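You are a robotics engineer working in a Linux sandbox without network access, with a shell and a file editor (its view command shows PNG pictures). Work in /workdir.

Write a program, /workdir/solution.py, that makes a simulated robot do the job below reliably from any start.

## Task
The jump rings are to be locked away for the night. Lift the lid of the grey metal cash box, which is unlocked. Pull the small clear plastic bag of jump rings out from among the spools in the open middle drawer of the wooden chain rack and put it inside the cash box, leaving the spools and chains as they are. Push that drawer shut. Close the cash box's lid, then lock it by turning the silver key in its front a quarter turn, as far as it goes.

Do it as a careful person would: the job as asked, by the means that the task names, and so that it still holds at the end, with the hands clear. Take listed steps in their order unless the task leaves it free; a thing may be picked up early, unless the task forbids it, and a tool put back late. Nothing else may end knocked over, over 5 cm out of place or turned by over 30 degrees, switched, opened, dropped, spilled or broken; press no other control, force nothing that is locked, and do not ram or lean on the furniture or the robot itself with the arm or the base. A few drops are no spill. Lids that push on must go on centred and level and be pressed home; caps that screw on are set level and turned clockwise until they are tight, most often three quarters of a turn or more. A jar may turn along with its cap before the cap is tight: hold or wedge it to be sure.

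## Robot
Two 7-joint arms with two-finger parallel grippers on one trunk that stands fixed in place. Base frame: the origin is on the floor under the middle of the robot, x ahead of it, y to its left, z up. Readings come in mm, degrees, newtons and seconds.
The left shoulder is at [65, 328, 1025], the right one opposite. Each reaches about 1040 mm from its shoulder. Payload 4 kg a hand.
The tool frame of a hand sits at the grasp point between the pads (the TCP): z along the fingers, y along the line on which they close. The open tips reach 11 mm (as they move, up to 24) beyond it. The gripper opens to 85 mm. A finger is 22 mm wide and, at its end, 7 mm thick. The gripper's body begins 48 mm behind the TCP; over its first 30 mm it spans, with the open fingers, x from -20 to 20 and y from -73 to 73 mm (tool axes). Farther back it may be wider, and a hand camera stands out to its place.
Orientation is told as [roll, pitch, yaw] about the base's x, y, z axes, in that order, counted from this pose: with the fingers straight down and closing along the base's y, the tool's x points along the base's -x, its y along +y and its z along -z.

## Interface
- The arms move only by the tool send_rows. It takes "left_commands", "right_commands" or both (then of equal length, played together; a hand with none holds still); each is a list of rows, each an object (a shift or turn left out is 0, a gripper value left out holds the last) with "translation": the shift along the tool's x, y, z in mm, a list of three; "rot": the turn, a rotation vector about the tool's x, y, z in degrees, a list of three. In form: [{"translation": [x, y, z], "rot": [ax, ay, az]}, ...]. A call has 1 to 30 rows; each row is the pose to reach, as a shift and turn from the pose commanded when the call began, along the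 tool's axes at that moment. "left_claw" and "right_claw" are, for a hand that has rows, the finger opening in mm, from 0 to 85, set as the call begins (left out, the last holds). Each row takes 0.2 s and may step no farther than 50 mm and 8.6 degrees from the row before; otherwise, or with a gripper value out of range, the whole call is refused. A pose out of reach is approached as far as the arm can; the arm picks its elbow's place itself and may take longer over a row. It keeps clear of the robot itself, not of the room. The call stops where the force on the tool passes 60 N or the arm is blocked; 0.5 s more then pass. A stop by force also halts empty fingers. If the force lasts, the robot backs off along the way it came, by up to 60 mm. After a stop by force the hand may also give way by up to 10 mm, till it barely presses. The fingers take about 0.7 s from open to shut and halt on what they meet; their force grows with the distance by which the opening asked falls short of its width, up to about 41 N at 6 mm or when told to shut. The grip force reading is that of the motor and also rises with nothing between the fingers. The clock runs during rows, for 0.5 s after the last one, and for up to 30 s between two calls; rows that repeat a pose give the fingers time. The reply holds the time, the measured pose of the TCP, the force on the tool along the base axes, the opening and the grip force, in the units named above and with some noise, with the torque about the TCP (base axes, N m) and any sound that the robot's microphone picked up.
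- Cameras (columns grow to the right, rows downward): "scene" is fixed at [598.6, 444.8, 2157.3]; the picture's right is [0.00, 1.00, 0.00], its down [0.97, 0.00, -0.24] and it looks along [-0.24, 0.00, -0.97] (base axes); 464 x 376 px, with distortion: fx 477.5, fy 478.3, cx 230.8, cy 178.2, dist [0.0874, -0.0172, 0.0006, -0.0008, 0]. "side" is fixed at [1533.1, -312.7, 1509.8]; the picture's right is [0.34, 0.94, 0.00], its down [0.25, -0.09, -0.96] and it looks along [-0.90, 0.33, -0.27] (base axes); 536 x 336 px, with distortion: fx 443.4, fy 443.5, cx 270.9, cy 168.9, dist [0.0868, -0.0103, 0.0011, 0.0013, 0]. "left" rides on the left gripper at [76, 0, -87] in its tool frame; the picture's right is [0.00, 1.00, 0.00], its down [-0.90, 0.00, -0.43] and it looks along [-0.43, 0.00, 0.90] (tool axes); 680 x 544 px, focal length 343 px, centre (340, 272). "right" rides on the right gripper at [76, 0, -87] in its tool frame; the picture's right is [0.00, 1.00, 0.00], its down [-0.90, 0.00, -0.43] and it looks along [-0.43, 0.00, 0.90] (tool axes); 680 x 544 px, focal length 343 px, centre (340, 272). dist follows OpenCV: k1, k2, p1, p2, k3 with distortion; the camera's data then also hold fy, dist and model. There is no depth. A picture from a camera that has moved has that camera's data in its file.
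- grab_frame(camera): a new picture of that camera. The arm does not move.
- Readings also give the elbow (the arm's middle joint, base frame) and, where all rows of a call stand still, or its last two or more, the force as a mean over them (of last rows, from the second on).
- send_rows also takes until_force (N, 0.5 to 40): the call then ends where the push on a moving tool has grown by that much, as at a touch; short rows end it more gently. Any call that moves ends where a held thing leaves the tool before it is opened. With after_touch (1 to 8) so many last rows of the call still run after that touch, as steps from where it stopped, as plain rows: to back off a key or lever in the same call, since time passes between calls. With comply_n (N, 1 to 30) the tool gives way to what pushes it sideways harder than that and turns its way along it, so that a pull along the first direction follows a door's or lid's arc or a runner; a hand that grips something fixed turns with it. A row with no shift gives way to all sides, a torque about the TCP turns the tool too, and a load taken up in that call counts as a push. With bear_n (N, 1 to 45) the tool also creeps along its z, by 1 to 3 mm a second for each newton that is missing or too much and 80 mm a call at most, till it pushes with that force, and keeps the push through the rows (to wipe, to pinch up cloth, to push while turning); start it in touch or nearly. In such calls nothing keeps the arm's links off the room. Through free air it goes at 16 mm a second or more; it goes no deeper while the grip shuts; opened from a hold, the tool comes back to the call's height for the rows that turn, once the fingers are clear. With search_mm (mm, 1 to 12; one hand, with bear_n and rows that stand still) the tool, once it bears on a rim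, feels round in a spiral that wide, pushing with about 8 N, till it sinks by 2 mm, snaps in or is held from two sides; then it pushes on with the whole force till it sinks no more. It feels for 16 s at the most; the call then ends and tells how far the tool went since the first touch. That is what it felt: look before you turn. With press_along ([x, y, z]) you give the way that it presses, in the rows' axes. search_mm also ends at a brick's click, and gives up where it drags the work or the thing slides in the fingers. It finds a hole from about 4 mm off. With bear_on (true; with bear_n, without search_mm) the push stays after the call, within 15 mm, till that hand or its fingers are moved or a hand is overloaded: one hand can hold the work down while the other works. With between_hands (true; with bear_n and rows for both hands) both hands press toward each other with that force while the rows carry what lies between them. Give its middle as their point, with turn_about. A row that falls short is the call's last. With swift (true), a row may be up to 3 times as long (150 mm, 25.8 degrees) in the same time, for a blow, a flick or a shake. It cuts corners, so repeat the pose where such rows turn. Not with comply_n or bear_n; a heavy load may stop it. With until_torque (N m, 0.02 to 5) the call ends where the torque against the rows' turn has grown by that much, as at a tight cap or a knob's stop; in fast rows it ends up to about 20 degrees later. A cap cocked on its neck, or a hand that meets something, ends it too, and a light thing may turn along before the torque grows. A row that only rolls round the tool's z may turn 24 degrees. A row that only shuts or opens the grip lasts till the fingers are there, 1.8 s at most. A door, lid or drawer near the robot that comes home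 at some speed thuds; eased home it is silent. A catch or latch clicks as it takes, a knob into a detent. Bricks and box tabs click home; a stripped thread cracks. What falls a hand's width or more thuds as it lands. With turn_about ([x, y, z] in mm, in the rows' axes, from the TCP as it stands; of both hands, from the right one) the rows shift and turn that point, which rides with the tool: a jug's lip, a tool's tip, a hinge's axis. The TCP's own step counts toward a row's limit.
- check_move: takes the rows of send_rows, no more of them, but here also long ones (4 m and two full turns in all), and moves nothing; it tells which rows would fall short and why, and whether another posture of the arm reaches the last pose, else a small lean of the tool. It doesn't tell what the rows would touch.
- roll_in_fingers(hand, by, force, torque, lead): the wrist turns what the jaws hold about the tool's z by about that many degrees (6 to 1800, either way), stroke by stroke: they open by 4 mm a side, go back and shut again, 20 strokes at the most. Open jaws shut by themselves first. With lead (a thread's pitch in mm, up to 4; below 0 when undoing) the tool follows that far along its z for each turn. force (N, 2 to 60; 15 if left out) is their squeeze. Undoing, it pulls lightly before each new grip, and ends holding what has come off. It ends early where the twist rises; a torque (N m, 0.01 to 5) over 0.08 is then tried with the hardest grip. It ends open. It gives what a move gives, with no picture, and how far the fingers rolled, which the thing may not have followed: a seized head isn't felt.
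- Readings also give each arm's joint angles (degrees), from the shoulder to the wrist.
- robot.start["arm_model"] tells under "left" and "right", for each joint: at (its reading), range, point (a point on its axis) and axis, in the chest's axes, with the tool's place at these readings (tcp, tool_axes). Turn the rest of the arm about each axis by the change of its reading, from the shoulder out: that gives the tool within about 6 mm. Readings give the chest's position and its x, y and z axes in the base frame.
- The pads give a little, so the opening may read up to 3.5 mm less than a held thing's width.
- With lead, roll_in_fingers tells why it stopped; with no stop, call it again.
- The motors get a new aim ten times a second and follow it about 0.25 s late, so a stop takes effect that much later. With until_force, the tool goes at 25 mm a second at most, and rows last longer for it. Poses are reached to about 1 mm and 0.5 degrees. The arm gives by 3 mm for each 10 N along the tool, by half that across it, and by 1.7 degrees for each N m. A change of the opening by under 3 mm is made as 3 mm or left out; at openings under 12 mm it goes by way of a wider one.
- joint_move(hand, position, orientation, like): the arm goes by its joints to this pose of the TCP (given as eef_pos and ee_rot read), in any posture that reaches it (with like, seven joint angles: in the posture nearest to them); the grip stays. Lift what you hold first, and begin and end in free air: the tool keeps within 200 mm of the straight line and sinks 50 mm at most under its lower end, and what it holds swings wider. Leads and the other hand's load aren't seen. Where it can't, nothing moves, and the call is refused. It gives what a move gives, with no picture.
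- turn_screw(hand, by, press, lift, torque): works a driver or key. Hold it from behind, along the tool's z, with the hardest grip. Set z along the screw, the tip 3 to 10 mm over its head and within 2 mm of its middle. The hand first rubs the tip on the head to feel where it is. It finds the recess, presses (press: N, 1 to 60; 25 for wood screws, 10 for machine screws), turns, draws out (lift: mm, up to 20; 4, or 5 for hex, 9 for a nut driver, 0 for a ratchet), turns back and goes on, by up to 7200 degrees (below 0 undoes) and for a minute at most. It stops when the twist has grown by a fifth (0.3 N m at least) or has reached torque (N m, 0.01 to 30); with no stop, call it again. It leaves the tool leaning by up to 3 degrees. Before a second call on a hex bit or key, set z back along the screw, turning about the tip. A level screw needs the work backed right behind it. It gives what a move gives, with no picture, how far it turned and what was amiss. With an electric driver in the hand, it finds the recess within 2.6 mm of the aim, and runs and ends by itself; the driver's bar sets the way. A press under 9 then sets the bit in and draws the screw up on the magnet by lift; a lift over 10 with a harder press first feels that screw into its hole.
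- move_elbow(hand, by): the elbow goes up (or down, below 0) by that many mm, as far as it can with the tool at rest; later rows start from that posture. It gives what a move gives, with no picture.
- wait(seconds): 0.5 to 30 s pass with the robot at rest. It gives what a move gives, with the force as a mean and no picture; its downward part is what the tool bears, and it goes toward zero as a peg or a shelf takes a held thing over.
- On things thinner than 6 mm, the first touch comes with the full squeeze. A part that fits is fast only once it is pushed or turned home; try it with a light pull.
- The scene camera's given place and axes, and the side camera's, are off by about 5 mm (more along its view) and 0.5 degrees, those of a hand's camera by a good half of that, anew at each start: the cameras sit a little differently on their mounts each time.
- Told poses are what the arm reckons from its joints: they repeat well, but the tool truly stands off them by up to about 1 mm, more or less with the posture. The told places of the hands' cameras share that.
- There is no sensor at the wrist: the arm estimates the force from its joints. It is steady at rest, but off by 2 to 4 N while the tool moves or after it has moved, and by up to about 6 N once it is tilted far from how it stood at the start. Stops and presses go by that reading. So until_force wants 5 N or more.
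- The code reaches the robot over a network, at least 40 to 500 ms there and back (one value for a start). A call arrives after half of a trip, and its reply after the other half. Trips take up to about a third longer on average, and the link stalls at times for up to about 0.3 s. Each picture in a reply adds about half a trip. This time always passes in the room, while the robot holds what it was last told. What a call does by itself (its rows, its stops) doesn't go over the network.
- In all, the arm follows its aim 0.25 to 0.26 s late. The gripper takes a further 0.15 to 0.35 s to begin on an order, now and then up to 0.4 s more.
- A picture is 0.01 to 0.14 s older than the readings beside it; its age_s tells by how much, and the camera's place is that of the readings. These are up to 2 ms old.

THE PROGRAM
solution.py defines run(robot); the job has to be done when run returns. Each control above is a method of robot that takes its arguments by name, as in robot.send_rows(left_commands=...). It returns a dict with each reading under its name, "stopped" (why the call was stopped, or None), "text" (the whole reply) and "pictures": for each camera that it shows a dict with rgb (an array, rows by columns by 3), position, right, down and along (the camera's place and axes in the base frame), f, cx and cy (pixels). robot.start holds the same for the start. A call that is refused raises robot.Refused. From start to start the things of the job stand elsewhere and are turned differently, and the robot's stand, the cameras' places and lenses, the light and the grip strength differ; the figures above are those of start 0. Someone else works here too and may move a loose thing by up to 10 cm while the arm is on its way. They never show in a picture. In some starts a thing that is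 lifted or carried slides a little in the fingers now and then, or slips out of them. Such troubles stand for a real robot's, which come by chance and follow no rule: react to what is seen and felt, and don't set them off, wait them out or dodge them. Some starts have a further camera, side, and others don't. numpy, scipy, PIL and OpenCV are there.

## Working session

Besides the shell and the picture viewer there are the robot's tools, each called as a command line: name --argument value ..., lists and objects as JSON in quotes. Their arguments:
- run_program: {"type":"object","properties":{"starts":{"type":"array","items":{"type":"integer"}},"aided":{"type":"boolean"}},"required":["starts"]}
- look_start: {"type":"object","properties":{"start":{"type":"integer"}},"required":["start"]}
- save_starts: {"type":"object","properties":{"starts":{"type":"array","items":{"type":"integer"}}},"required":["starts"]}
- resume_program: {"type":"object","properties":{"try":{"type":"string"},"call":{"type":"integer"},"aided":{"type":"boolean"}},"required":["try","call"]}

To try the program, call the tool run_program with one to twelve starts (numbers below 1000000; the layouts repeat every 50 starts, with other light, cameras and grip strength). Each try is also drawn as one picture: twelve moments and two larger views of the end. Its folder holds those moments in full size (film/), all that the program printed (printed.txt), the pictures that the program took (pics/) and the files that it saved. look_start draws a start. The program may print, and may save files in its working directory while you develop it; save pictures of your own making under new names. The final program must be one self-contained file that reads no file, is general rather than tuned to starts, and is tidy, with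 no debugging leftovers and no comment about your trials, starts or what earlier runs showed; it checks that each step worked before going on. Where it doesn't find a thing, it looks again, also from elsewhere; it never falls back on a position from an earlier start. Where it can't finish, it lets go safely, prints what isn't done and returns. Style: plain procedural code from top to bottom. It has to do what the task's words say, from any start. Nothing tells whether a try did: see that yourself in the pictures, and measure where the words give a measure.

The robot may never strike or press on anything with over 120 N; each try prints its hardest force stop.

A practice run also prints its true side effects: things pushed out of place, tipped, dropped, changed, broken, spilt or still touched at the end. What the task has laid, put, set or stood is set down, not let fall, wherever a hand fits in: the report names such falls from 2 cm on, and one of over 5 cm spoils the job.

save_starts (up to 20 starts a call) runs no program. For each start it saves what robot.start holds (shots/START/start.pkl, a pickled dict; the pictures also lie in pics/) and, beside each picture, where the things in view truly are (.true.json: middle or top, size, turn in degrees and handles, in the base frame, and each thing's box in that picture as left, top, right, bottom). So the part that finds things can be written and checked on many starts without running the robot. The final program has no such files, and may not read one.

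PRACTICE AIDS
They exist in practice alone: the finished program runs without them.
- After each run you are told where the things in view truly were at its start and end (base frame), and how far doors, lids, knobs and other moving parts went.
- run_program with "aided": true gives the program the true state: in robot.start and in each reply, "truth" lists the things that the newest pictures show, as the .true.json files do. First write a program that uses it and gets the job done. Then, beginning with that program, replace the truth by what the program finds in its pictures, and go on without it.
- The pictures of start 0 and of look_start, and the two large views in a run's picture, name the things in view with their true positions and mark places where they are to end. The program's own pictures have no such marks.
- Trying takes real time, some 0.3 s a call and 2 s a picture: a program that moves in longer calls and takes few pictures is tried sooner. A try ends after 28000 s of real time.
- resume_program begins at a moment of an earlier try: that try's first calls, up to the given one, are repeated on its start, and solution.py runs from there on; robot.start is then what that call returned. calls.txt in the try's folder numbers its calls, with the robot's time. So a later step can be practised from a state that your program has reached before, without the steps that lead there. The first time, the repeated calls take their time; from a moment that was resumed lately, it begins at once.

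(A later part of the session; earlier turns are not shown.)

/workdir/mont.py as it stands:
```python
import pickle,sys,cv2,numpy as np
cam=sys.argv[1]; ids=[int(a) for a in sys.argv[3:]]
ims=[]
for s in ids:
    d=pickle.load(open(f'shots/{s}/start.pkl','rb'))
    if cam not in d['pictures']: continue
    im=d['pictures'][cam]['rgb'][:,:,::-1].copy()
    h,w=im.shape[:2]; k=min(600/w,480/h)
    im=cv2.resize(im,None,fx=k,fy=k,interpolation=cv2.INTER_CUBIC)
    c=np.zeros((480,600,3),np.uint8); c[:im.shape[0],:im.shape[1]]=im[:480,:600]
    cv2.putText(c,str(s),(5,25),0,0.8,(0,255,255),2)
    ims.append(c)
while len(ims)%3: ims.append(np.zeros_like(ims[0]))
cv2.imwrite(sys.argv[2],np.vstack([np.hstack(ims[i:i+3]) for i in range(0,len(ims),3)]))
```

View /workdir/v/m1.png

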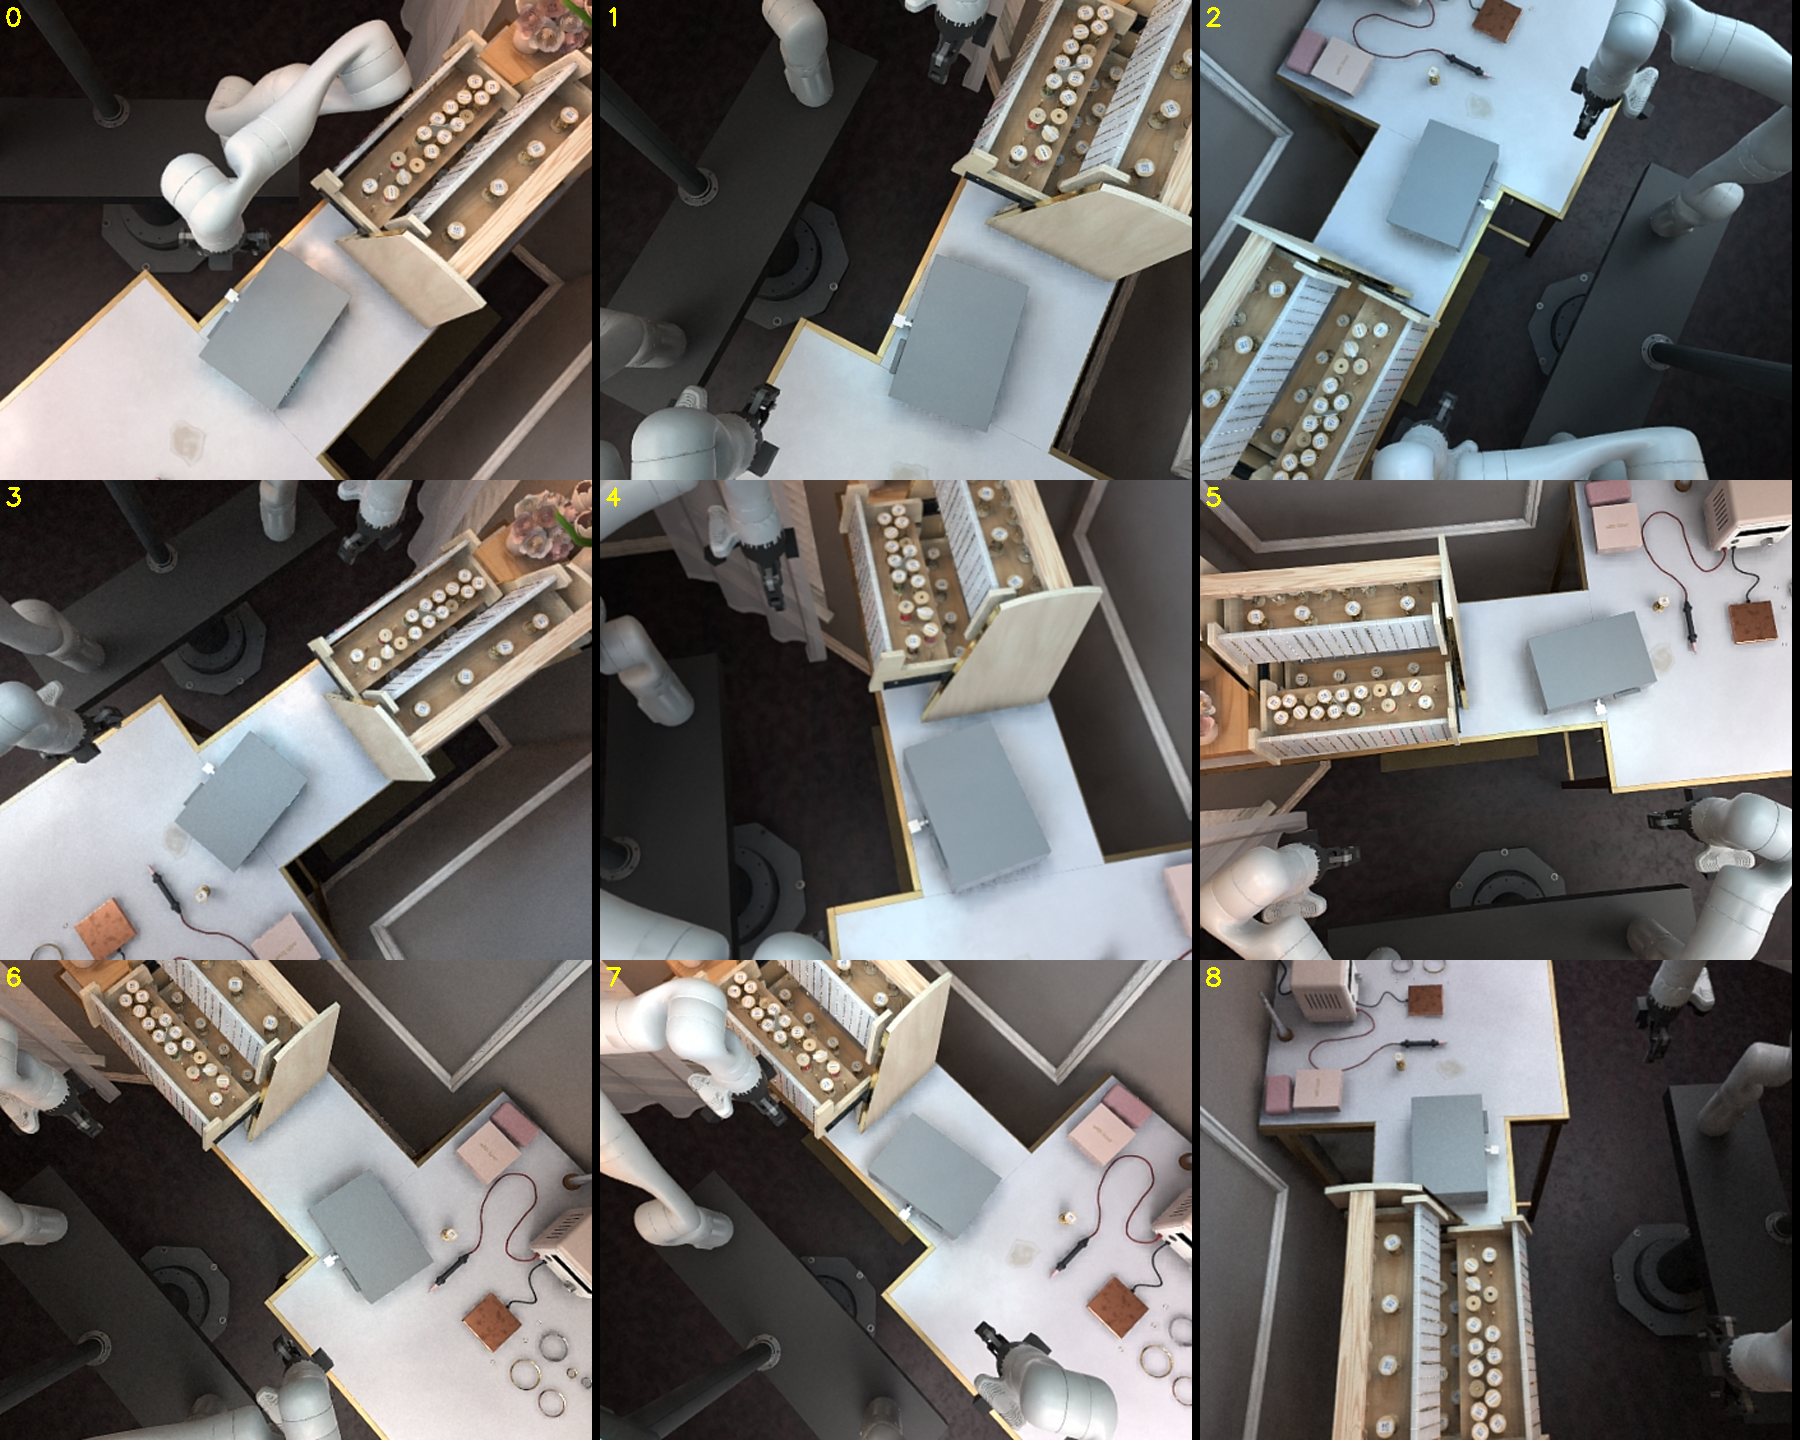

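View /workdir/v/m2.png

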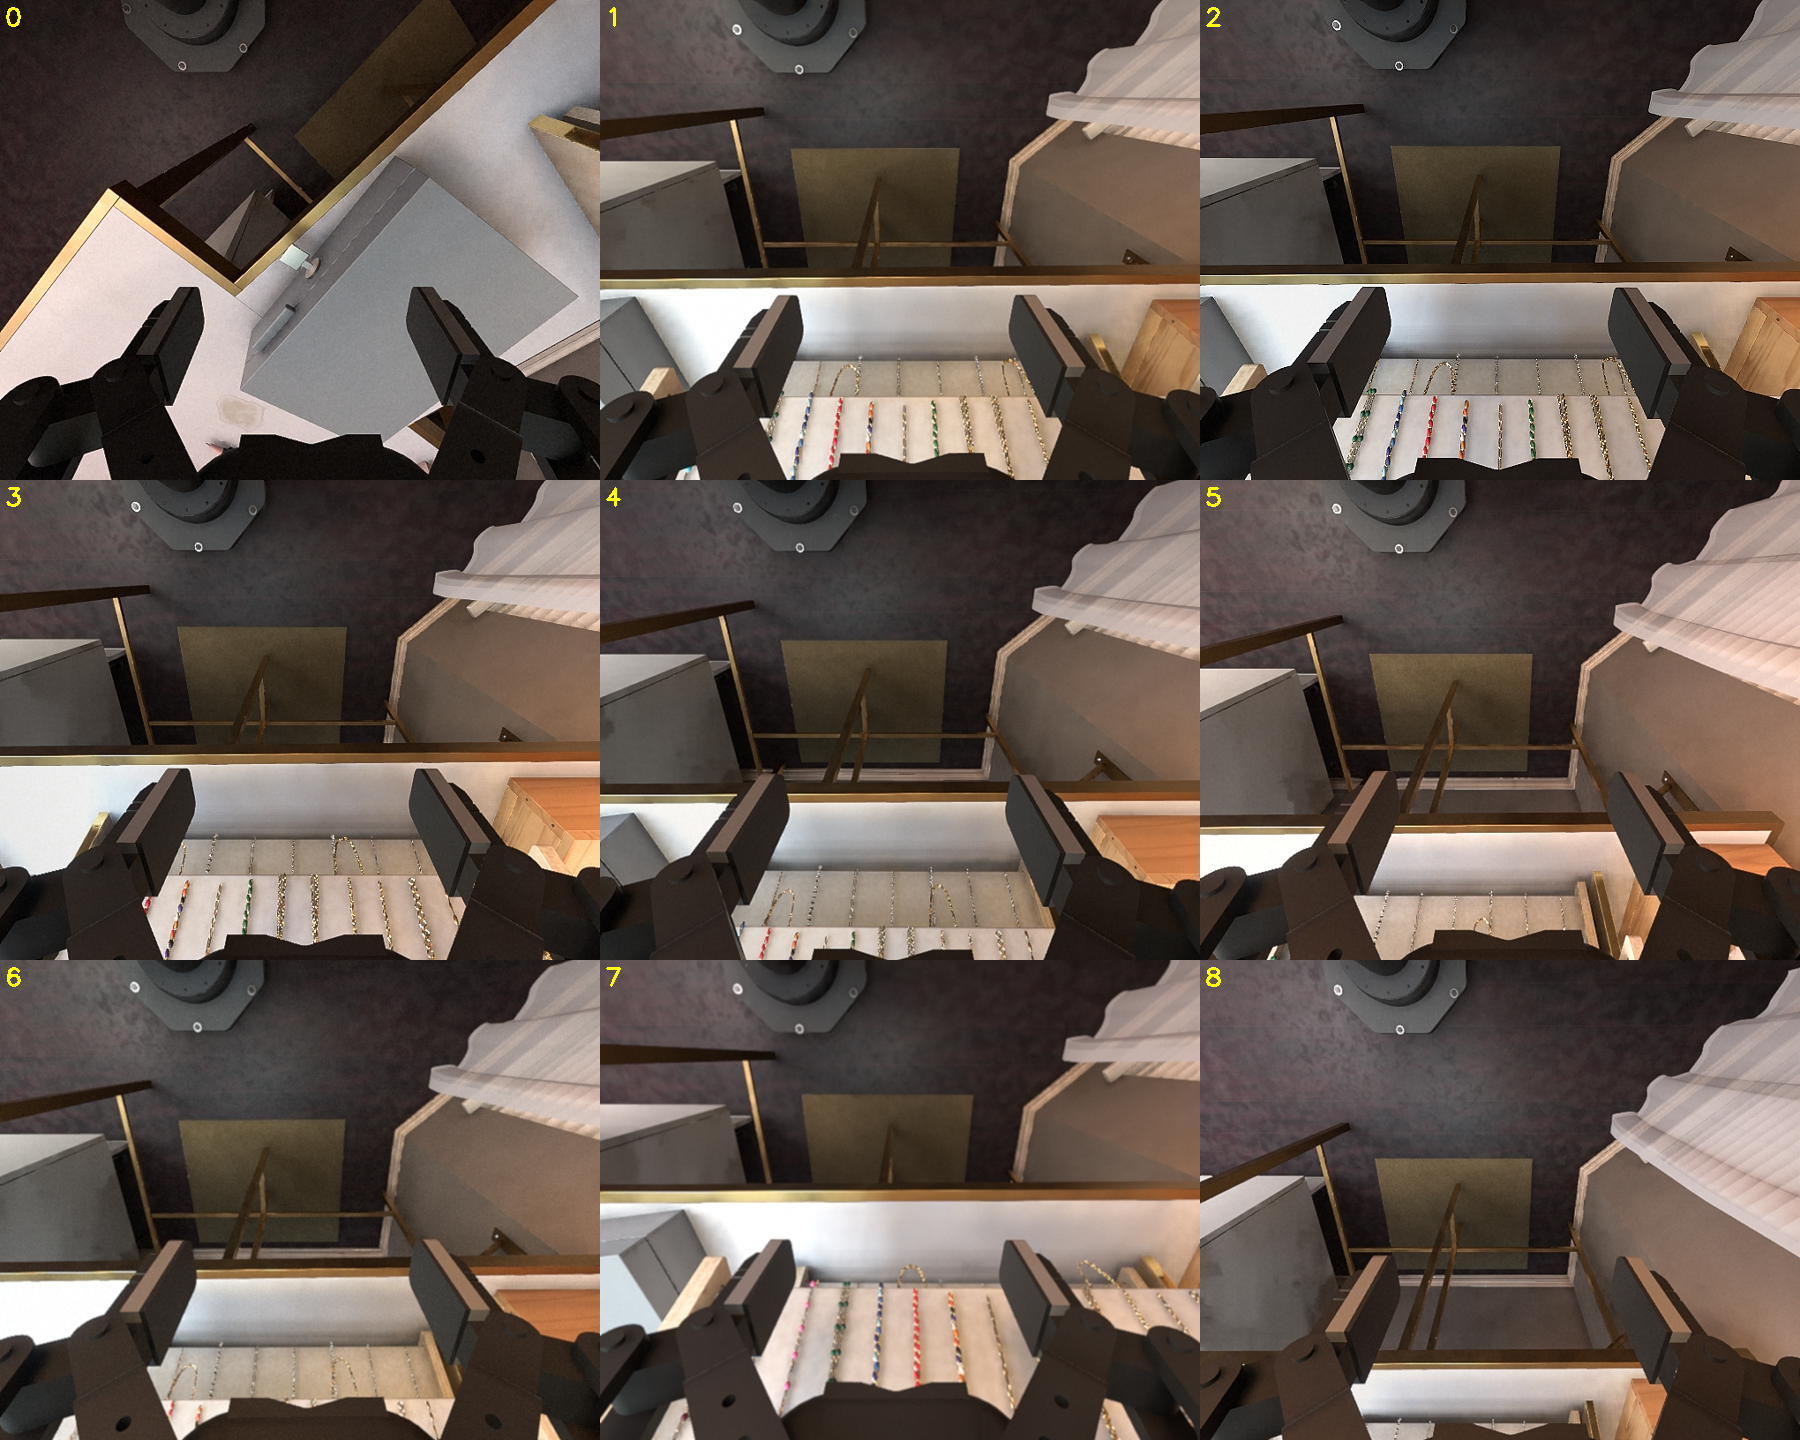

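```bash
cd /workdir; python3 mont.py side v/m3.png 0 1 2 3 4 12; python3 - <<'E'
import json,glob
T={}
for f in glob.glob('shots/1/pics/*.true.json')+glob.glob('shots/2/pics/*.true.json'):
    for t in json.load(open(f))['things']: T[t['name']]=t
for n,t in T.items():
    t.pop('box'); print(t)
E
```

```text
Traceback (most recent call last):
  File "<stdin>", line 6, in <module>
KeyError: 'box'
```

View /workdir/v/m3.png

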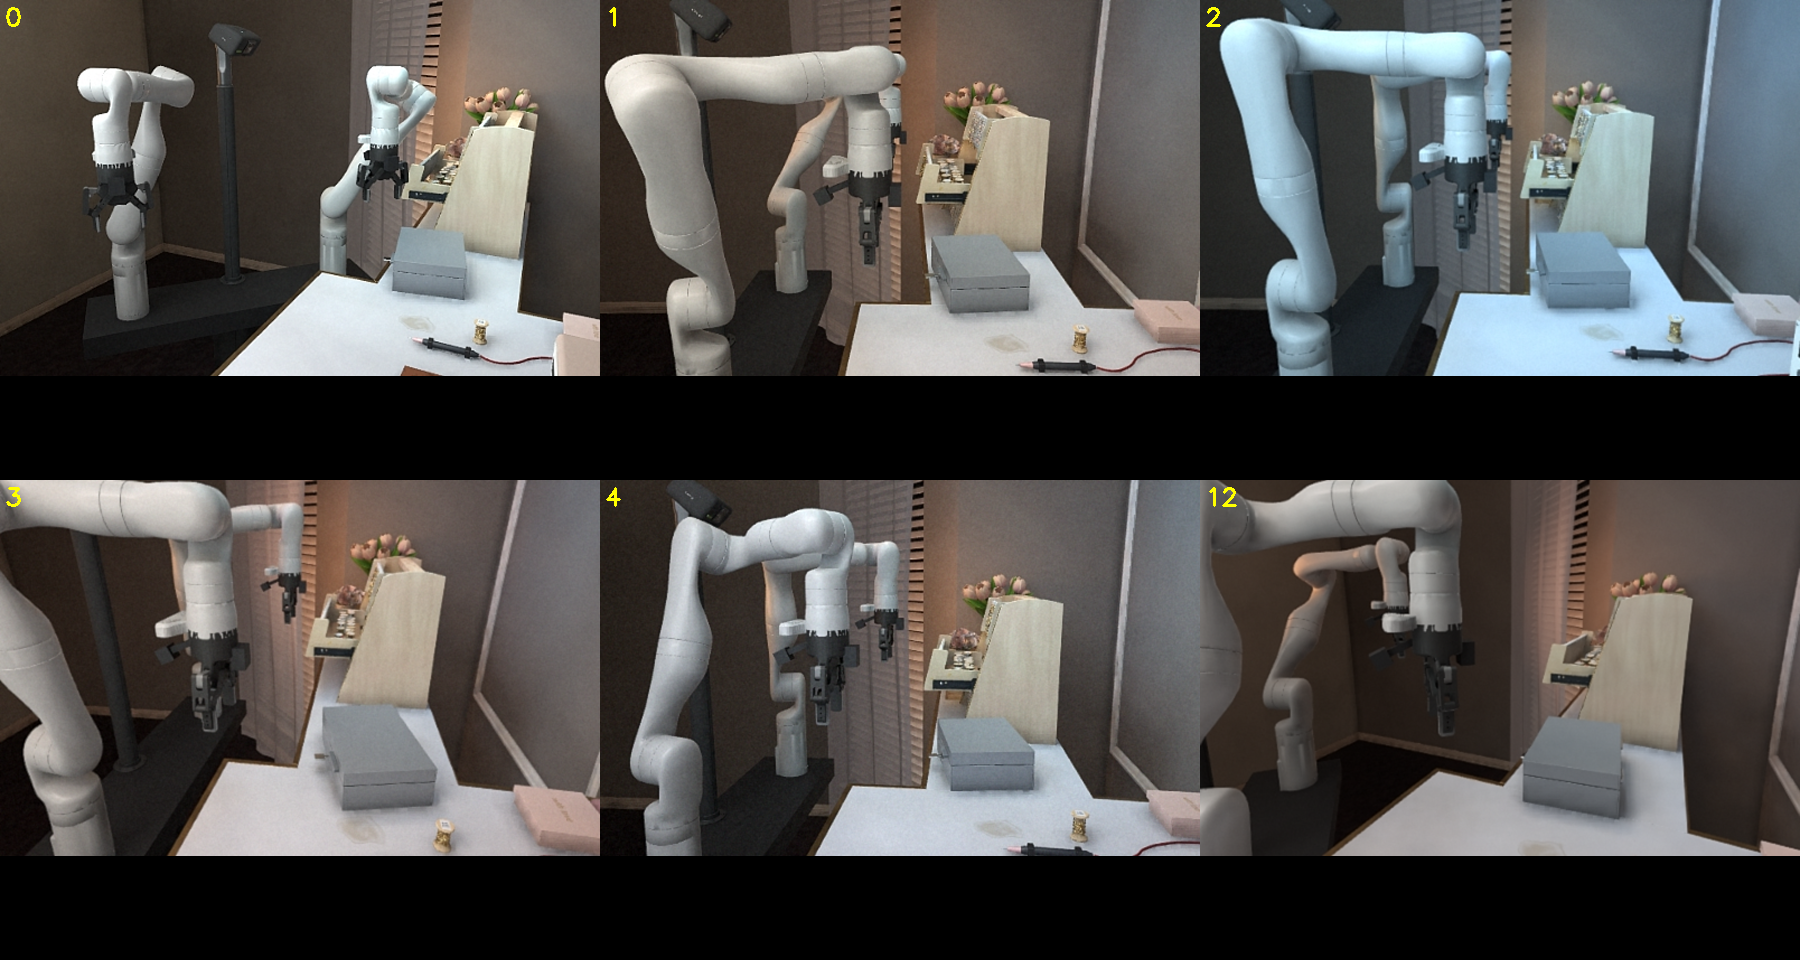

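```bash
cd /workdir; python3 - <<'E'
import json,glob
T={}
for f in glob.glob('shots/1/pics/*.true.json')+glob.glob('shots/2/pics/*.true.json'):
    for t in json.load(open(f))['things']: T[t['name']]=t
for n,t in T.items():
    t.pop('box',0); print(n,*[t.get(k,'') for k in ('centre','size','foot_top_z','corners')])
E
```

```text
cash box lid [593.0, -98.0, 1016.0]   
small bag of jump rings [560.0, 400.0, 1111.0] [42.0, 1.0, 63.0] [1080.0, 1143.0] 
middle chain drawer [521.0, 359.0, 1106.0]   
cash box key [503.0, -102.0, 969.0]   
gold paperclip chain [480.0, 335.0, 1127.0]   [[489.0, 335.0, 1165.0], [471.0, 336.0, 1089.0], [471.0, 336.0, 1089.0], [489.0, 335.0, 1165.0]]
green enamel chain [480.0, 354.0, 1126.0]   [[489.0, 353.0, 1166.0], [470.0, 354.0, 1086.0], [470.0, 354.0, 1086.0], [489.0, 353.0, 1166.0]]
rainbow enamel chain [480.0, 315.0, 1127.0]   [[490.0, 314.0, 1167.0], [470.0, 315.0, 1087.0], [470.0, 315.0, 1087.0], [490.0, 314.0, 1167.0]]
gold figaro chain [480.0, 373.0, 1125.0]   [[490.0, 373.0, 1167.0], [469.0, 373.0, 1083.0], [469.0, 373.0, 1083.0], [490.0, 373.0, 1167.0]]
red enamel chain [480.0, 295.0, 1125.0]   [[489.0, 294.0, 1167.0], [470.0, 295.0, 1084.0], [470.0, 295.0, 1084.0], [489.0, 294.0, 1167.0]]
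gold rolo chain [479.0, 393.0, 1124.0]   [[489.0, 392.0, 1165.0], [469.0, 393.0, 1083.0], [469.0, 393.0, 1083.0], [489.0, 392.0, 1165.0]]
blue enamel chain [479.0, 275.0, 1124.0]   [[490.0, 275.0, 1167.0], [469.0, 276.0, 1080.0], [469.0, 276.0, 1080.0], [490.0, 275.0, 1167.0]]
green bead chain [479.0, 255.0, 1123.0]   [[489.0, 256.0, 1166.0], [489.0, 256.0, 1166.0], [469.0, 255.0, 1080.0], [469.0, 255.0, 1080.0]]
gold wheat chain [480.0, 415.0, 1127.0]   [[490.0, 414.0, 1168.0], [470.0, 415.0, 1085.0], [470.0, 415.0, 1085.0], [490.0, 414.0, 1168.0]]
right looped gold chain [482.0, 294.0, 1064.0]   [[482.0, 284.0, 1080.0], [482.0, 304.0, 1080.0], [482.0, 304.0, 1080.0], [482.0, 284.0, 1080.0]]
left looped gold chain [482.0, 418.0, 1062.0]   [[482.0, 408.0, 1080.0], [482.0, 427.0, 1080.0], [482.0, 427.0, 1080.0], [482.0, 408.0, 1080.0]]
turquoise bead chain [480.0, 217.0, 1125.0]   [[490.0, 217.0, 1167.0], [469.0, 218.0, 1084.0], [469.0, 218.0, 1084.0], [490.0, 217.0, 1167.0]]
gold ring chain [480.0, 454.0, 1125.0]   [[489.0, 453.0, 1165.0], [470.0, 454.0, 1086.0], [470.0, 454.0, 1086.0], [489.0, 453.0, 1165.0]]
```

save_starts --starts '[30,31,32,33,34,35,36,37,38,39,40,41,42,43,44,45,46,47,48,49]'

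```text
shots/30: start.pkl, pics/000_scene.true.json, pics/000_right.true.json, pics/000_left.true.json, pics/000_side.true.json
shots/31: start.pkl, pics/000_scene.true.json, pics/000_right.true.json, pics/000_left.true.json, pics/000_side.true.json
shots/32: start.pkl, pics/000_scene.true.json, pics/000_right.true.json, pics/000_left.true.json, pics/000_side.true.json
shots/33: start.pkl, pics/000_scene.true.json, pics/000_right.true.json, pics/000_left.true.json, pics/000_side.true.json
shots/34: start.pkl, pics/000_scene.true.json, pics/000_right.true.json, pics/000_left.true.json, pics/000_side.true.json
shots/35: start.pkl, pics/000_scene.true.json, pics/000_right.true.json, pics/000_left.true.json, pics/000_side.true.json
shots/36: start.pkl, pics/000_scene.true.json, pics/000_right.true.json, pics/000_left.true.json, pics/000_side.true.json
shots/37: start.pkl, pics/000_scene.true.json, pics/000_right.true.json, pics/000_left.true.json, pics/000_side.true.json
shots/38: start.pkl, pics/000_scene.true.json, pics/000_right.true.json, pics/000_left.true.json, pics/000_side.true.json
shots/39: start.pkl, pics/000_scene.true.json, pics/000_right.true.json, pics/000_left.true.json, pics/000_side.true.json
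shots/40: start.pkl, pics/000_scene.true.json, pics/000_right.true.json, pics/000_left.true.json, pics/000_side.true.json
shots/41: start.pkl, pics/000_scene.true.json, pics/000_right.true.json, pics/000_left.true.json, pics/000_side.true.json
shots/42: start.pkl, pics/000_scene.true.json, pics/000_right.true.json, pics/000_left.true.json, pics/000_side.true.json
shots/43: start.pkl, pics/000_scene.true.json, pics/000_right.true.json, pics/000_left.true.json, pics/000_side.true.json
shots/44: start.pkl, pics/000_scene.true.json, pics/000_right.true.json, pics/000_left.true.json, pics/000_side.true.json
shots/45: start.pkl, pics/000_scene.true.json, pics/000_right.true.json, pics/000_left.true.json, pics/000_side.true.json
shots/46: start.pkl, pics/000_scene.true.json, pics/000_right.true.json, pics/000_left.true.json, pics/000_side.true.json
shots/47: start.pkl, pics/000_scene.true.json, pics/000_right.true.json, pics/000_left.true.json, pics/000_side.true.json
shots/48: start.pkl, pics/000_scene.true.json, pics/000_right.true.json, pics/000_left.true.json, pics/000_side.true.json
shots/49: start.pkl, pics/000_scene.true.json, pics/000_right.true.json, pics/000_left.true.json, pics/000_side.true.json
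```

```bash
cd /workdir; cat > truth.py <<'E'
import pickle,json,glob,sys
import numpy as np
def load(s):
    d=pickle.load(open(f'/workdir/shots/{s}/start.pkl','rb'))
    T={}
    for f in glob.glob(f'/workdir/shots/{s}/pics/*.true.json'):
        for t in json.load(open(f))['things']: T[t['name']]=t
    return d,T
if __name__=='__main__':
  for s in range(50):
    d,T=load(s)
    k=T.get('cash box key',{});dr=T.get('middle chain drawer',{});g=T.get('small bag of jump rings',{});l=T.get('cash box lid',{})
    a=np.degrees(np.arctan2(-dr['axis'][1],-dr['axis'][0])); R=np.array([[np.cos(np.radians(a)),np.sin(np.radians(a))],[-np.sin(np.radians(a)),np.cos(np.radians(a))]])
    c=np.array(dr['centre'][:2])
    b=np.array(l['pivot'][:2])-np.array(l['centre'][:2]); by=np.degrees(np.arctan2(b[1],b[0]))
    print(s,len(d['pictures']),'dr',c,round(a),'base in rack',(R@-c).round(),'box',l['centre'][:2],round(by),'rel',(R@(l['centre'][:2]-c)).round(),round(by-a),'bag',(R@(g['centre'][:2]-c)).round() if g else None,round(g['yaw']-a) if g else None, g.get('tilt'),dr['now'])
E
python3 truth.py
```

```text
0 4 dr [150. 658.] 45 base in rack [-571. -359.] box [494.0, 413.0] 56 rel [  70. -416.] 11 bag [39. 40.] 31 3 125.0
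1 4 dr [521. 359.] 0 base in rack [-521. -359.] box [590.0, -75.0] 8 rel [  69. -434.] 8 bag [39. 41.] 31 3 125.0
2 4 dr [521. 359.] 0 base in rack [-521. -359.] box [593.0, -98.0] 6 rel [  72. -457.] 6 bag [39. 41.] 31 3 125.0
3 4 dr [521. 309.] 0 base in rack [-521. -309.] box [637.0, -191.0] 15 rel [ 116. -500.] 15 bag [39. 41.] 31 3 125.0
4 4 dr [571. 309.] 0 base in rack [-571. -309.] box [649.0, -88.0] 10 rel [  78. -397.] 10 bag [39. 41.] 31 3 125.0
5 4 dr [621. 259.] 0 base in rack [-621. -259.] box [717.0, -237.0] 9 rel [  96. -496.] 9 bag [39. 41.] 31 3 125.0
6 4 dr [571. 309.] 0 base in rack [-571. -309.] box [652.0, -254.0] -8 rel [  81. -563.] -8 bag [39. 41.] 31 3 125.0
7 4 dr [471. 409.] 0 base in rack [-471. -409.] box [541.0, -1.0] 8 rel [  70. -410.] 8 bag [39. 41.] 31 3 125.0
8 4 dr [721. 259.] 0 base in rack [-721. -259.] box [823.0, -163.0] 1 rel [ 102. -422.] 1 bag [39. 41.] 31 3 125.0
9 4 dr [521. 259.] 0 base in rack [-521. -259.] box [631.0, -186.0] -3 rel [ 110. -445.] -3 bag [39. 41.] 31 3 125.0
10 4 dr [571. 609.] 0 base in rack [-571. -609.] box [661.0, 105.0] 14 rel [  90. -504.] 14 bag [39. 41.] 31 3 125.0
11 4 dr [621. 259.] 0 base in rack [-621. -259.] box [714.0, -185.0] 10 rel [  93. -444.] 10 bag [39. 41.] 31 3 125.0
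12 4 dr [905.  98.] -45 base in rack [-571. -709.] box [664.0, -269.0] -38 rel [  89. -430.] 7 bag [40. 40.] 31 3 125.0
13 4 dr [521. 259.] 0 base in rack [-521. -259.] box [610.0, -270.0] 7 rel [  89. -529.] 7 bag [39. 41.] 31 3 125.0
14 4 dr [521. 159.] 0 base in rack [-521. -159.] box [644.0, -288.0] -5 rel [ 123. -447.] -5 bag [39. 41.] 31 3 125.0
15 4 dr [521. 309.] 0 base in rack [-521. -309.] box [596.0, -118.0] 14 rel [  75. -427.] 14 bag [39. 41.] 31 3 125.0
16 4 dr [571. 359.] 0 base in rack [-571. -359.] box [641.0, -137.0] 0 rel [  70. -496.] 0 bag [39. 41.] 31 3 125.0
17 4 dr [521. 459.] 0 base in rack [-521. -459.] box [618.0, -37.0] 5 rel [  97. -496.] 5 bag [39. 41.] 31 3 125.0
18 4 dr [521. 359.] 0 base in rack [-521. -359.] box [635.0, -66.0] 11 rel [ 114. -425.] 11 bag [39. 41.] 31 3 125.0
19 4 dr [471. 409.] 0 base in rack [-471. -409.] box [568.0, -24.0] 3 rel [  97. -433.] 3 bag [39. 41.] 31 3 125.0
20 4 dr [521. 359.] 0 base in rack [-521. -359.] box [610.0, -124.0] 4 rel [  89. -483.] 4 bag [39. 41.] 31 3 125.0
21 4 dr [721. 259.] 0 base in rack [-721. -259.] box [804.0, -269.0] 1 rel [  83. -528.] 1 bag [39. 41.] 31 3 125.0
22 4 dr [521. 259.] 0 base in rack [-521. -259.] box [602.0, -209.0] -2 rel [  81. -468.] -2 bag [39. 41.] 31 3 125.0
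23 4 dr [671. 309.] 0 base in rack [-671. -309.] box [774.0, -189.0] 7 rel [ 103. -498.] 7 bag [39. 41.] 31 3 125.0
24 4 dr [521. 359.] 0 base in rack [-521. -359.] box [618.0, -82.0] 14 rel [  97. -441.] 14 bag [39. 41.] 31 3 125.0
25 4 dr [571. 209.] 0 base in rack [-571. -209.] box [646.0, -215.0] 12 rel [  75. -424.] 12 bag [39. 41.] 31 3 125.0
26 4 dr [521. 409.] 0 base in rack [-521. -409.] box [634.0, -93.0] 16 rel [ 113. -502.] 16 bag [39. 41.] 31 3 125.0
27 4 dr [471. 409.] 0 base in rack [-471. -409.] box [564.0, -22.0] 1 rel [  93. -431.] 1 bag [39. 41.] 31 3 125.0
28 4 dr [471. 409.] 0 base in rack [-471. -409.] box [570.0, -56.0] -4 rel [  99. -465.] -4 bag [39. 41.] 31 3 125.0
29 4 dr [621. 259.] 0 base in rack [-621. -259.] box [702.0, -228.0] -3 rel [  81. -487.] -3 bag [39. 41.] 31 3 125.0
30 4 dr [521. 409.] 0 base in rack [-521. -409.] box [615.0, 12.0] 11 rel [  94. -397.] 11 bag [39. 41.] 31 3 125.0
31 4 dr [521. 259.] 0 base in rack [-521. -259.] box [636.0, -209.0] -10 rel [ 115. -468.] -10 bag [39. 41.] 31 3 125.0
32 4 dr [571. 409.] 0 base in rack [-571. -409.] box [654.0, -176.0] -12 rel [  83. -585.] -12 bag [39. 41.] 31 3 125.0
33 4 dr [521. 359.] 0 base in rack [-521. -359.] box [599.0, -132.0] 16 rel [  78. -491.] 16 bag [39. 41.] 31 3 125.0
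34 4 dr [571. 209.] 0 base in rack [-571. -209.] box [648.0, -242.0] 16 rel [  77. -451.] 16 bag [39. 41.] 31 3 125.0
35 4 dr [521. 259.] 0 base in rack [-521. -259.] box [629.0, -197.0] 18 rel [ 108. -456.] 18 bag [39. 41.] 31 3 125.0
36 4 dr [905.  98.] -45 base in rack [-571. -709.] box [679.0, -284.0] -54 rel [ 110. -430.] -9 bag [40. 40.] 31 3 125.0
37 4 dr [571. 359.] 0 base in rack [-571. -359.] box [658.0, -146.0] 17 rel [  87. -505.] 17 bag [39. 41.] 31 3 125.0
38 4 dr [671. 309.] 0 base in rack [-671. -309.] box [771.0, -152.0] 6 rel [ 100. -461.] 6 bag [39. 41.] 31 3 125.0
39 4 dr [834.  27.] -45 base in rack [-571. -609.] box [563.0, -371.0] -53 rel [  90. -473.] -8 bag [40. 41.] 31 3 125.0
40 4 dr [571. 359.] 0 base in rack [-571. -359.] box [662.0, -114.0] 10 rel [  91. -473.] 10 bag [39. 41.] 31 3 125.0
41 4 dr [905.  98.] -45 base in rack [-571. -709.] box [658.0, -298.0] -52 rel [ 105. -455.] -7 bag [40. 40.] 31 3 125.0
42 4 dr [621. 259.] 0 base in rack [-621. -259.] box [722.0, -330.0] 2 rel [ 101. -589.] 2 bag [39. 41.] 31 3 125.0
43 4 dr [571. 359.] 0 base in rack [-571. -359.] box [660.0, -163.0] -2 rel [  89. -522.] -2 bag [39. 41.] 31 3 125.0
44 4 dr [521. 259.] 0 base in rack [-521. -259.] box [623.0, -137.0] 12 rel [ 102. -396.] 12 bag [39. 41.] 31 3 125.0
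45 4 dr [521. 359.] 0 base in rack [-521. -359.] box [635.0, -52.0] -10 rel [ 114. -411.] -10 bag [39. 41.] 31 3 125.0
46 4 dr [ 79. 658.] 45 base in rack [-521. -409.] box [487.0, 424.0] 52 rel [ 123. -454.] 7 bag [39. 40.] 31 3 125.0
47 4 dr [721. 259.] 0 base in rack [-721. -259.] box [831.0, -143.0] 1 rel [ 110. -402.] 1 bag [39. 41.] 31 3 125.0
48 4 dr [721. 359.] 0 base in rack [-721. -359.] box [807.0, -114.0] 8 rel [  86. -473.] 8 bag [39. 41.] 31 3 125.0
49 4 dr [571. 309.] 0 base in rack [-571. -309.] box [696.0, -178.0] 16 rel [ 125. -487.] 16 bag [39. 41.] 31 3 125.0
```

```bash
cd /workdir; cat > lib0.py <<'E'
import numpy as np, cv2, pickle
from scipy.spatial.transform import Rotation as Rot
R0 = np.diag([-1.0, 1.0, -1.0])
S = {}
def rv(v): return Rot.from_rotvec(np.radians(v)).as_matrix()
def rz(a): return rv([0,0,a])
def ry(a): return rv([0,a,0])
def rx(a): return rv([a,0,0])
def pose(h):
    r=S['r']; return np.array(r[h+'_eef_pos'],float), Rot.from_euler('xyz',r[h+'_ee_rot'],degrees=True).as_matrix()@R0
def note(r,tag=''):
    S['r']=r
    for h in S.get('show',['left','right']):
        print(tag,h,'t',r['clock'],r[h+'_eef_pos'],r[h+'_ee_rot'],'F',r[h+'_contact_force'],'T',r[h+'_torque'],'w',r[h+'_width'],r[h+'_grasp_force'],'q',r[h+'_joint angles'],r['stopped'])
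    extra=[l for l in r['text'].split('\n') if not l.startswith(('left_','right_','clock','chest'))]
    if extra: print('   ',extra)
    return r
def rows_for(h,way,step=40,ang=8):
    p0,Ra=pose(h); rows=[]; p,R=p0,Ra
    for q,Q in way:
        q=np.array(q,float); w=Rot.from_matrix(R.T@Q).as_rotvec()
        n=int(max(1,np.ceil(np.linalg.norm(q-p)/step),np.ceil(np.degrees(np.linalg.norm(w))/ang)))
        for i in range(1,n+1):
            pi=p+(q-p)*i/n; Ri=R@Rot.from_rotvec(w*i/n).as_matrix()
            rows.append({'translation':(Ra.T@(pi-p0)).tolist(),'rot':np.degrees(Rot.from_matrix(Ra.T@Ri).as_rotvec()).tolist()})
        p,R=q,Q
    return rows
def go(robot,h,way,claw=None,step=40,ang=8,tag='',**kw):
    rows=rows_for(h,way,step,ang)
    assert len(rows)<=30,len(rows)
    a={h+'_commands':rows}
    if claw is not None: a[h+'_claw']=claw
    S['show']=[h]
    return note(robot.send_rows(**a,**kw),tag)
def shot(robot,cam,name):
    r=robot.grab_frame(camera=cam); p=r['pictures'][cam]
    cv2.imwrite(name+'.png',p['rgb'][:,:,::-1]); pickle.dump((p,{k:v for k,v in r.items() if k!='pictures'}),open(name+'.pkl','wb'))
    return p
def truth(r): return {t['name']:t for t in r['truth']}
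E
cat > e1.py <<'E'
def run(robot):
    S['r']=robot.start; T=truth(robot.start)
    l=T['cash box lid']; k=T['cash box key']
    kp=np.array(k['pivot']); ax=-np.array(k['axis']); yaw=np.degrees(np.arctan2(ax[1],ax[0])); B=rz(yaw)
    bag=np.array(T['small bag of jump rings']['centre'])
    r=go(robot,'right',[(kp+B@[-30,0,200],B@R0)])
    print(r['text'], list(r['pictures']))
    shot(robot,'right','b1')
    go(robot,'right',[(kp+B@[-70,-20,90],B@ry(-40)@R0)]); shot(robot,'right','b2')
    go(robot,'right',[(kp+B@[-70,-20,50],B@ry(-50)@rz(180*0)@R0)]); shot(robot,'right','b3')
    go(robot,'right',[(kp+B@[-20,-20,80],B@ry(0)@R0)]); shot(robot,'right','b4')
    go(robot,'right',[(kp+B@[-20,-170,80],B@rz(60)@ry(-30)@R0)]); shot(robot,'right','b5')
    go(robot,'left',[([370,340,1330],R0),(bag+[-20,0,200],R0)]); shot(robot,'left','d1')
    go(robot,'left',[(bag+[-10,0,110],R0)]); shot(robot,'left','d2')
    go(robot,'left',[(bag+[-10,0,110],rz(31)@R0)]); shot(robot,'left','d3')
    go(robot,'left',[(bag+[-30,0,110],ry(-25)@R0)]); shot(robot,'left','d4')
    go(robot,'left',[(bag+[-150,-40,130],ry(-45)@R0)]); shot(robot,'left','d5')
    shot(robot,'side','s1')
E
cat lib0.py e1.py > solution.py
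```

```text
(no output)
```

run_program --starts '[1]' --aided true

```text
start 1: the program ran to its end; ended at 25 s after 21 calls; force stops 0; side effects: none; picture: runs/004_start1/film.png
truly, at the start (base frame, mm): cash box lid middle [590.0, -75.0, 1016.0], turned to -0.0 degrees (shut 0.0, open 105.0); small bag of jump rings middle [560.0, 400.0, 1111.0], turned 31.0 degrees; middle chain drawer middle [521.0, 359.0, 1106.0], slid to 125.0 (shut 0.0, open 125.0); cash box key middle [501.0, -81.0, 969.0], turned to 90.0 degrees (shut 0.0, open 90.0); gold paperclip chain middle [480.0, 335.0, 1127.0]; green enamel chain middle [480.0, 354.0, 1126.0]; rainbow enamel chain middle [480.0, 315.0, 1127.0]; gold figaro chain middle [480.0, 373.0, 1125.0]; red enamel chain middle [480.0, 295.0, 1125.0]; gold rolo chain middle [479.0, 393.0, 1124.0]; blue enamel chain middle [479.0, 275.0, 1124.0]; green bead chain middle [479.0, 255.0, 1123.0]; gold wheat chain middle [480.0, 415.0, 1127.0]; right looped gold chain middle [482.0, 294.0, 1064.0]; left looped gold chain middle [482.0, 418.0, 1062.0]; turquoise bead chain middle [480.0, 217.0, 1125.0]
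truly, at the end (base frame, mm): cash box lid middle [590.0, -75.0, 1016.0], turned to -0.0 degrees (shut 0.0, open 105.0); small bag of jump rings middle [560.0, 400.0, 1111.0], turned 31.0 degrees; middle chain drawer middle [521.0, 359.0, 1106.0], slid to 125.0 (shut 0.0, open 125.0); cash box key middle [501.0, -81.0, 969.0], turned to 90.0 degrees (shut 0.0, open 90.0); green enamel chain middle [480.0, 354.0, 1126.0]; gold paperclip chain middle [480.0, 335.0, 1127.0]; gold figaro chain middle [480.0, 373.0, 1125.0]; gold rolo chain middle [479.0, 393.0, 1124.0]; rainbow enamel chain middle [480.0, 315.0, 1127.0]; gold wheat chain middle [480.0, 415.0, 1127.0]; red enamel chain middle [480.0, 295.0, 1125.0]; gold cable chain middle [480.0, 433.0, 1126.0]; blue enamel chain middle [479.0, 275.0, 1124.0]; gold ring chain middle [480.0, 454.0, 1125.0]; green bead chain middle [479.0, 255.0, 1123.0]; gold bar chain middle [479.0, 473.0, 1124.0]
truly, parts that move: cash box lid turns from 0 (shut) to 105 (open) degrees: -0 at the start, -0 to -0 on the way, -0 at the end; middle chain drawer slides from 0 (shut) to 125 (open) mm: 125 at the start, 125 to 125 on the way, 125 at the end; cash box key turns from 0 (shut) to 90 (open) degrees: 90 at the start, 90 to 90 on the way, 90 at the end
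n: [-0.2, -0.2, 1024.8]
chest axes: [[1.0, 0.0001, 0.0], [-0.0001, 1.0, 0.0], [0.0, 0.0, 1.0]] []
 right t 4.5 [443.3, -111.8, 1060.8] [0.2, -40.2, 6.9] F [-3.2, -0.2, 1.4] T [0.08, -0.13, 0.05] w 85.1 0.1 q [137.8, -20.0, 74.2, 121.0, 65.9, 56.9, 91.2] None
    ["right joints allow a turn about the tool's z of: [280.0, -90.0]"]
 right t 5.9 [442.3, -112.0, 1019.5] [-0.4, -50.0, 7.4] F [-1.6, 0.4, 0.6] T [-0.05, 0.1, 0.01] w 85.1 0.0 q [153.6, -10.7, 96.1, 134.7, 88.8, 44.4, 63.0] None
    ["right joints allow a turn about the tool's z of: [240.0, -110.0]"]
 right t 8.4 [493.0, -106.2, 1049.9] [0.6, -0.1, 6.9] F [-1.5, 2.0, 0.1] T [-0.22, -0.23, -0.08] w 85.1 0.0 q [166.4, -45.2, 96.6, 75.8, 44.9, 94.8, 125.1] None
    ["right joints allow a turn about the tool's z of: [310.0, -60.0]"]
 right t 11.4 [510.8, -256.2, 1050.6] [0.1, -30.1, 66.8] F [-1.3, 1.5, -0.1] T [-0.21, -0.2, -0.13] w 85.1 0.0 q [143.7, -85.6, 34.0, 98.0, 74.8, 114.0, 175.5] None
    ["right joints allow a turn about the tool's z of: [360.0, 0.0]"]
 left t 14.2 [370.0, 339.5, 1283.3] [0.0, -0.9, -0.2] F [0.9, -1.9, -2.3] T [0.29, 0.25, -0.06] w 85.1 0.0 q [-43.6, 7.4, -52.0, 56.9, 6.8, 117.5, 175.3] None
    ['left hand out of reach, approached as far as the arm can: row 5 (row 5: joint 6, 7 at its end (1 is at the shoulder); short by 13.0 mm and 1.0 degrees)', "left joints allow a turn about the tool's z of: [0.0, -350.0]"]
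 left t 16.9 [539.5, 397.0, 1222.2] [-0.2, -0.5, 0.3] F [0.6, 0.5, 0.1] T [-0.07, 0.08, -0.11] w 85.1 0.2 q [-23.6, 32.9, -46.4, 35.1, 26.3, 117.7, 175.0] None
    ['left hand out of reach, approached as far as the arm can: row 5 (row 5: joint 6, 7 at its end (1 is at the shoulder); short by 11.0 mm and 0.0 degrees)', "left joints allow a turn about the tool's z of: [0.0, -360.0]"]
 left t 18.5 [549.8, 400.3, 1222.0] [-0.1, 0.0, 31.4] F [-1.3, -0.9, -1.6] T [0.16, -0.26, -0.02] w 85.1 0.2 q [-13.4, 31.6, -15.4, 31.2, 8.9, 117.7, 153.0] None
    ["left joints allow a turn about the tool's z of: [20.0, -340.0]"]
 left t 21.9 [530.9, 400.2, 1219.7] [0.1, -24.9, -0.4] F [0.9, -1.8, -1.5] T [0.19, 0.18, 0.13] w 85.1 0.1 q [-66.0, 16.4, -75.9, 72.8, 18.7, 77.8, 174.7] None
    ["left joints allow a turn about the tool's z of: [30.0, -360.0]"]
 left t 24.2 [408.7, 360.4, 1241.6] [-0.1, -45.6, 0.1] F [0.1, -0.8, -2.0] T [0.26, -0.21, 0.25] w 85.1 0.2 q [-121.3, 33.3, -150.8, 104.8, 39.0, 64.7, 148.0] None
    ["left joints allow a turn about the tool's z of: [60.0, -360.0]"]
```

```bash
cd /workdir; ls runs/004_start1 runs/004_start1/*/; head -c 1500 runs/004_start1/printed.txt; cat > grid.py <<'E'
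import sys,cv2,numpy as np
out=sys.argv[1]; n=int(sys.argv[2]); fs=sys.argv[3:]
W=int(1800/max(n,2)) if n>2 else 680
ims=[]
for f in fs:
    im=cv2.imread(f); h,w=im.shape[:2]; H=int(W*0.8); k=min(W/w,H/h)
    im=cv2.resize(im,None,fx=k,fy=k,interpolation=cv2.INTER_AREA if k<1 else cv2.INTER_CUBIC)
    c=np.zeros((H,W,3),np.uint8); c[:im.shape[0],:im.shape[1]]=im[:H,:W]
    cv2.putText(c,f[-28:],(5,18),0,0.5,(0,255,255),1); ims.append(c)
while len(ims)%n: ims.append(np.zeros_like(ims[0]))
cv2.imwrite(out,np.vstack([np.hstack(ims[i:i+n]) for i in range(0,len(ims),n)]))
E
R=runs/004_start1; python3 grid.py v/a.png 2 $R/b[1-5].png $R/s1.png; python3 grid.py v/b.png 2 $R/d[1-5].png
```

```text
runs/004_start1:
b1.pkl
b1.png
b2.pkl
b2.png
b3.pkl
b3.png
b4.pkl
b4.png
b5.pkl
b5.png
calls.txt
d1.pkl
d1.png
d2.pkl
d2.png
d3.pkl
d3.png
d4.pkl
d4.png
d5.pkl
d5.png
film
film.png
pics
printed.txt
s1.pkl
s1.png
solution.py

runs/004_start1/film/:
00_0s.png
01_0s.png
02_6s.png
03_6s.png
04_11s.png
05_11s.png
06_17s.png
07_17s.png
08_22s.png
09_22s.png
10_25s.png
11_25s.png

runs/004_start1/pics/:
000_left.json
000_left.png
000_right.json
000_right.png
000_scene.json
000_scene.png
000_side.json
000_side.png
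002_right.json
002_right.png
004_right.json
004_right.png
007_right.json
007_right.png
009_right.json
009_right.png
012_right.json
012_right.png
014_left.json
014_left.png
017_left.json
017_left.png
019_left.json
019_left.png
022_left.json
022_left.png
024_left.json
024_left.png
025_side.json
025_side.png
 right t 2.4 [477.6, -94.7, 1168.5] [-0.1, 0.1, 6.5] F [-1.2, 1.7, -1.6] T [-0.05, -0.3, 0.03] w 85.1 0.1 q [175.5, -40.5, 94.8, 54.4, 44.8, 113.6, 128.9] None
    ['right hand out of reach, approached as far as the arm can: row 7 (row 7: joint 1 at its end (1 is at the shoulder); short by 7.0 mm and 0.0 degrees)', "right joints allow a turn about the tool's z of: [300.0, -50.0]"]
clock: 2.4
left_eef_pos: [373.9, 335.3, 1129.0]
left_ee_rot: [0.0, -0.1, 0.1]
left_contact_force: [-0.3, -0.5, 0.3]
left_torque: [0.09, 0.38, -0.22]
left_width: 85.1
left_grasp_force: 0.0
left_joint angles: [-62.5, 36.8, -111.6, 89.9, 34.8, 102.8, 134.9]
left_elbow: [162.1, 556.0, 1364.9]
right_eef_pos: [477.6, -94.7, 1168.5]
right_ee_rot: [-0.1, 0.1, 6.5]
right_contact_force: [-1.2, 1.7, -1.6]
right_torque: [-0.05, -0.3, 0.03]
right_width: 85.1
right_grasp_force: 0.1
right_joint angles: [175.5, -40.5, 94.8, 54.4, 44.8, 113.6, 128.9]
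right_elbow: [329.0, -339.1, 1349.1]
right hand out of reach, approached as far as the arm can: row 7 (row 7: joint 1 at its end (1 is at the shoulder); short by 7.0 mm and 0.0 degrees)
right joints allow a turn about the tool's z of: [300.0, -50.0]
chest position: [-0.2, -0.2, 1024.8]
chest axes: [[1.0, 0.0001, 0.0], [-0.0001, 1.0, 0.0], [0.0, 0.0, 1.0]] []
 right t 4.5 [443.3, -111.8, 1060.8] [0.2, -40.2, 6.9] F [-3.2, -0.2, 1.4] T [0.08, -0.13, 0.05] w 85.1 0.1 q [137.8, -20.0, 74.2, 121.0, 65.9, 56.9, 91.2] None
    ["right joints allow a turn about the tool's z of:
```

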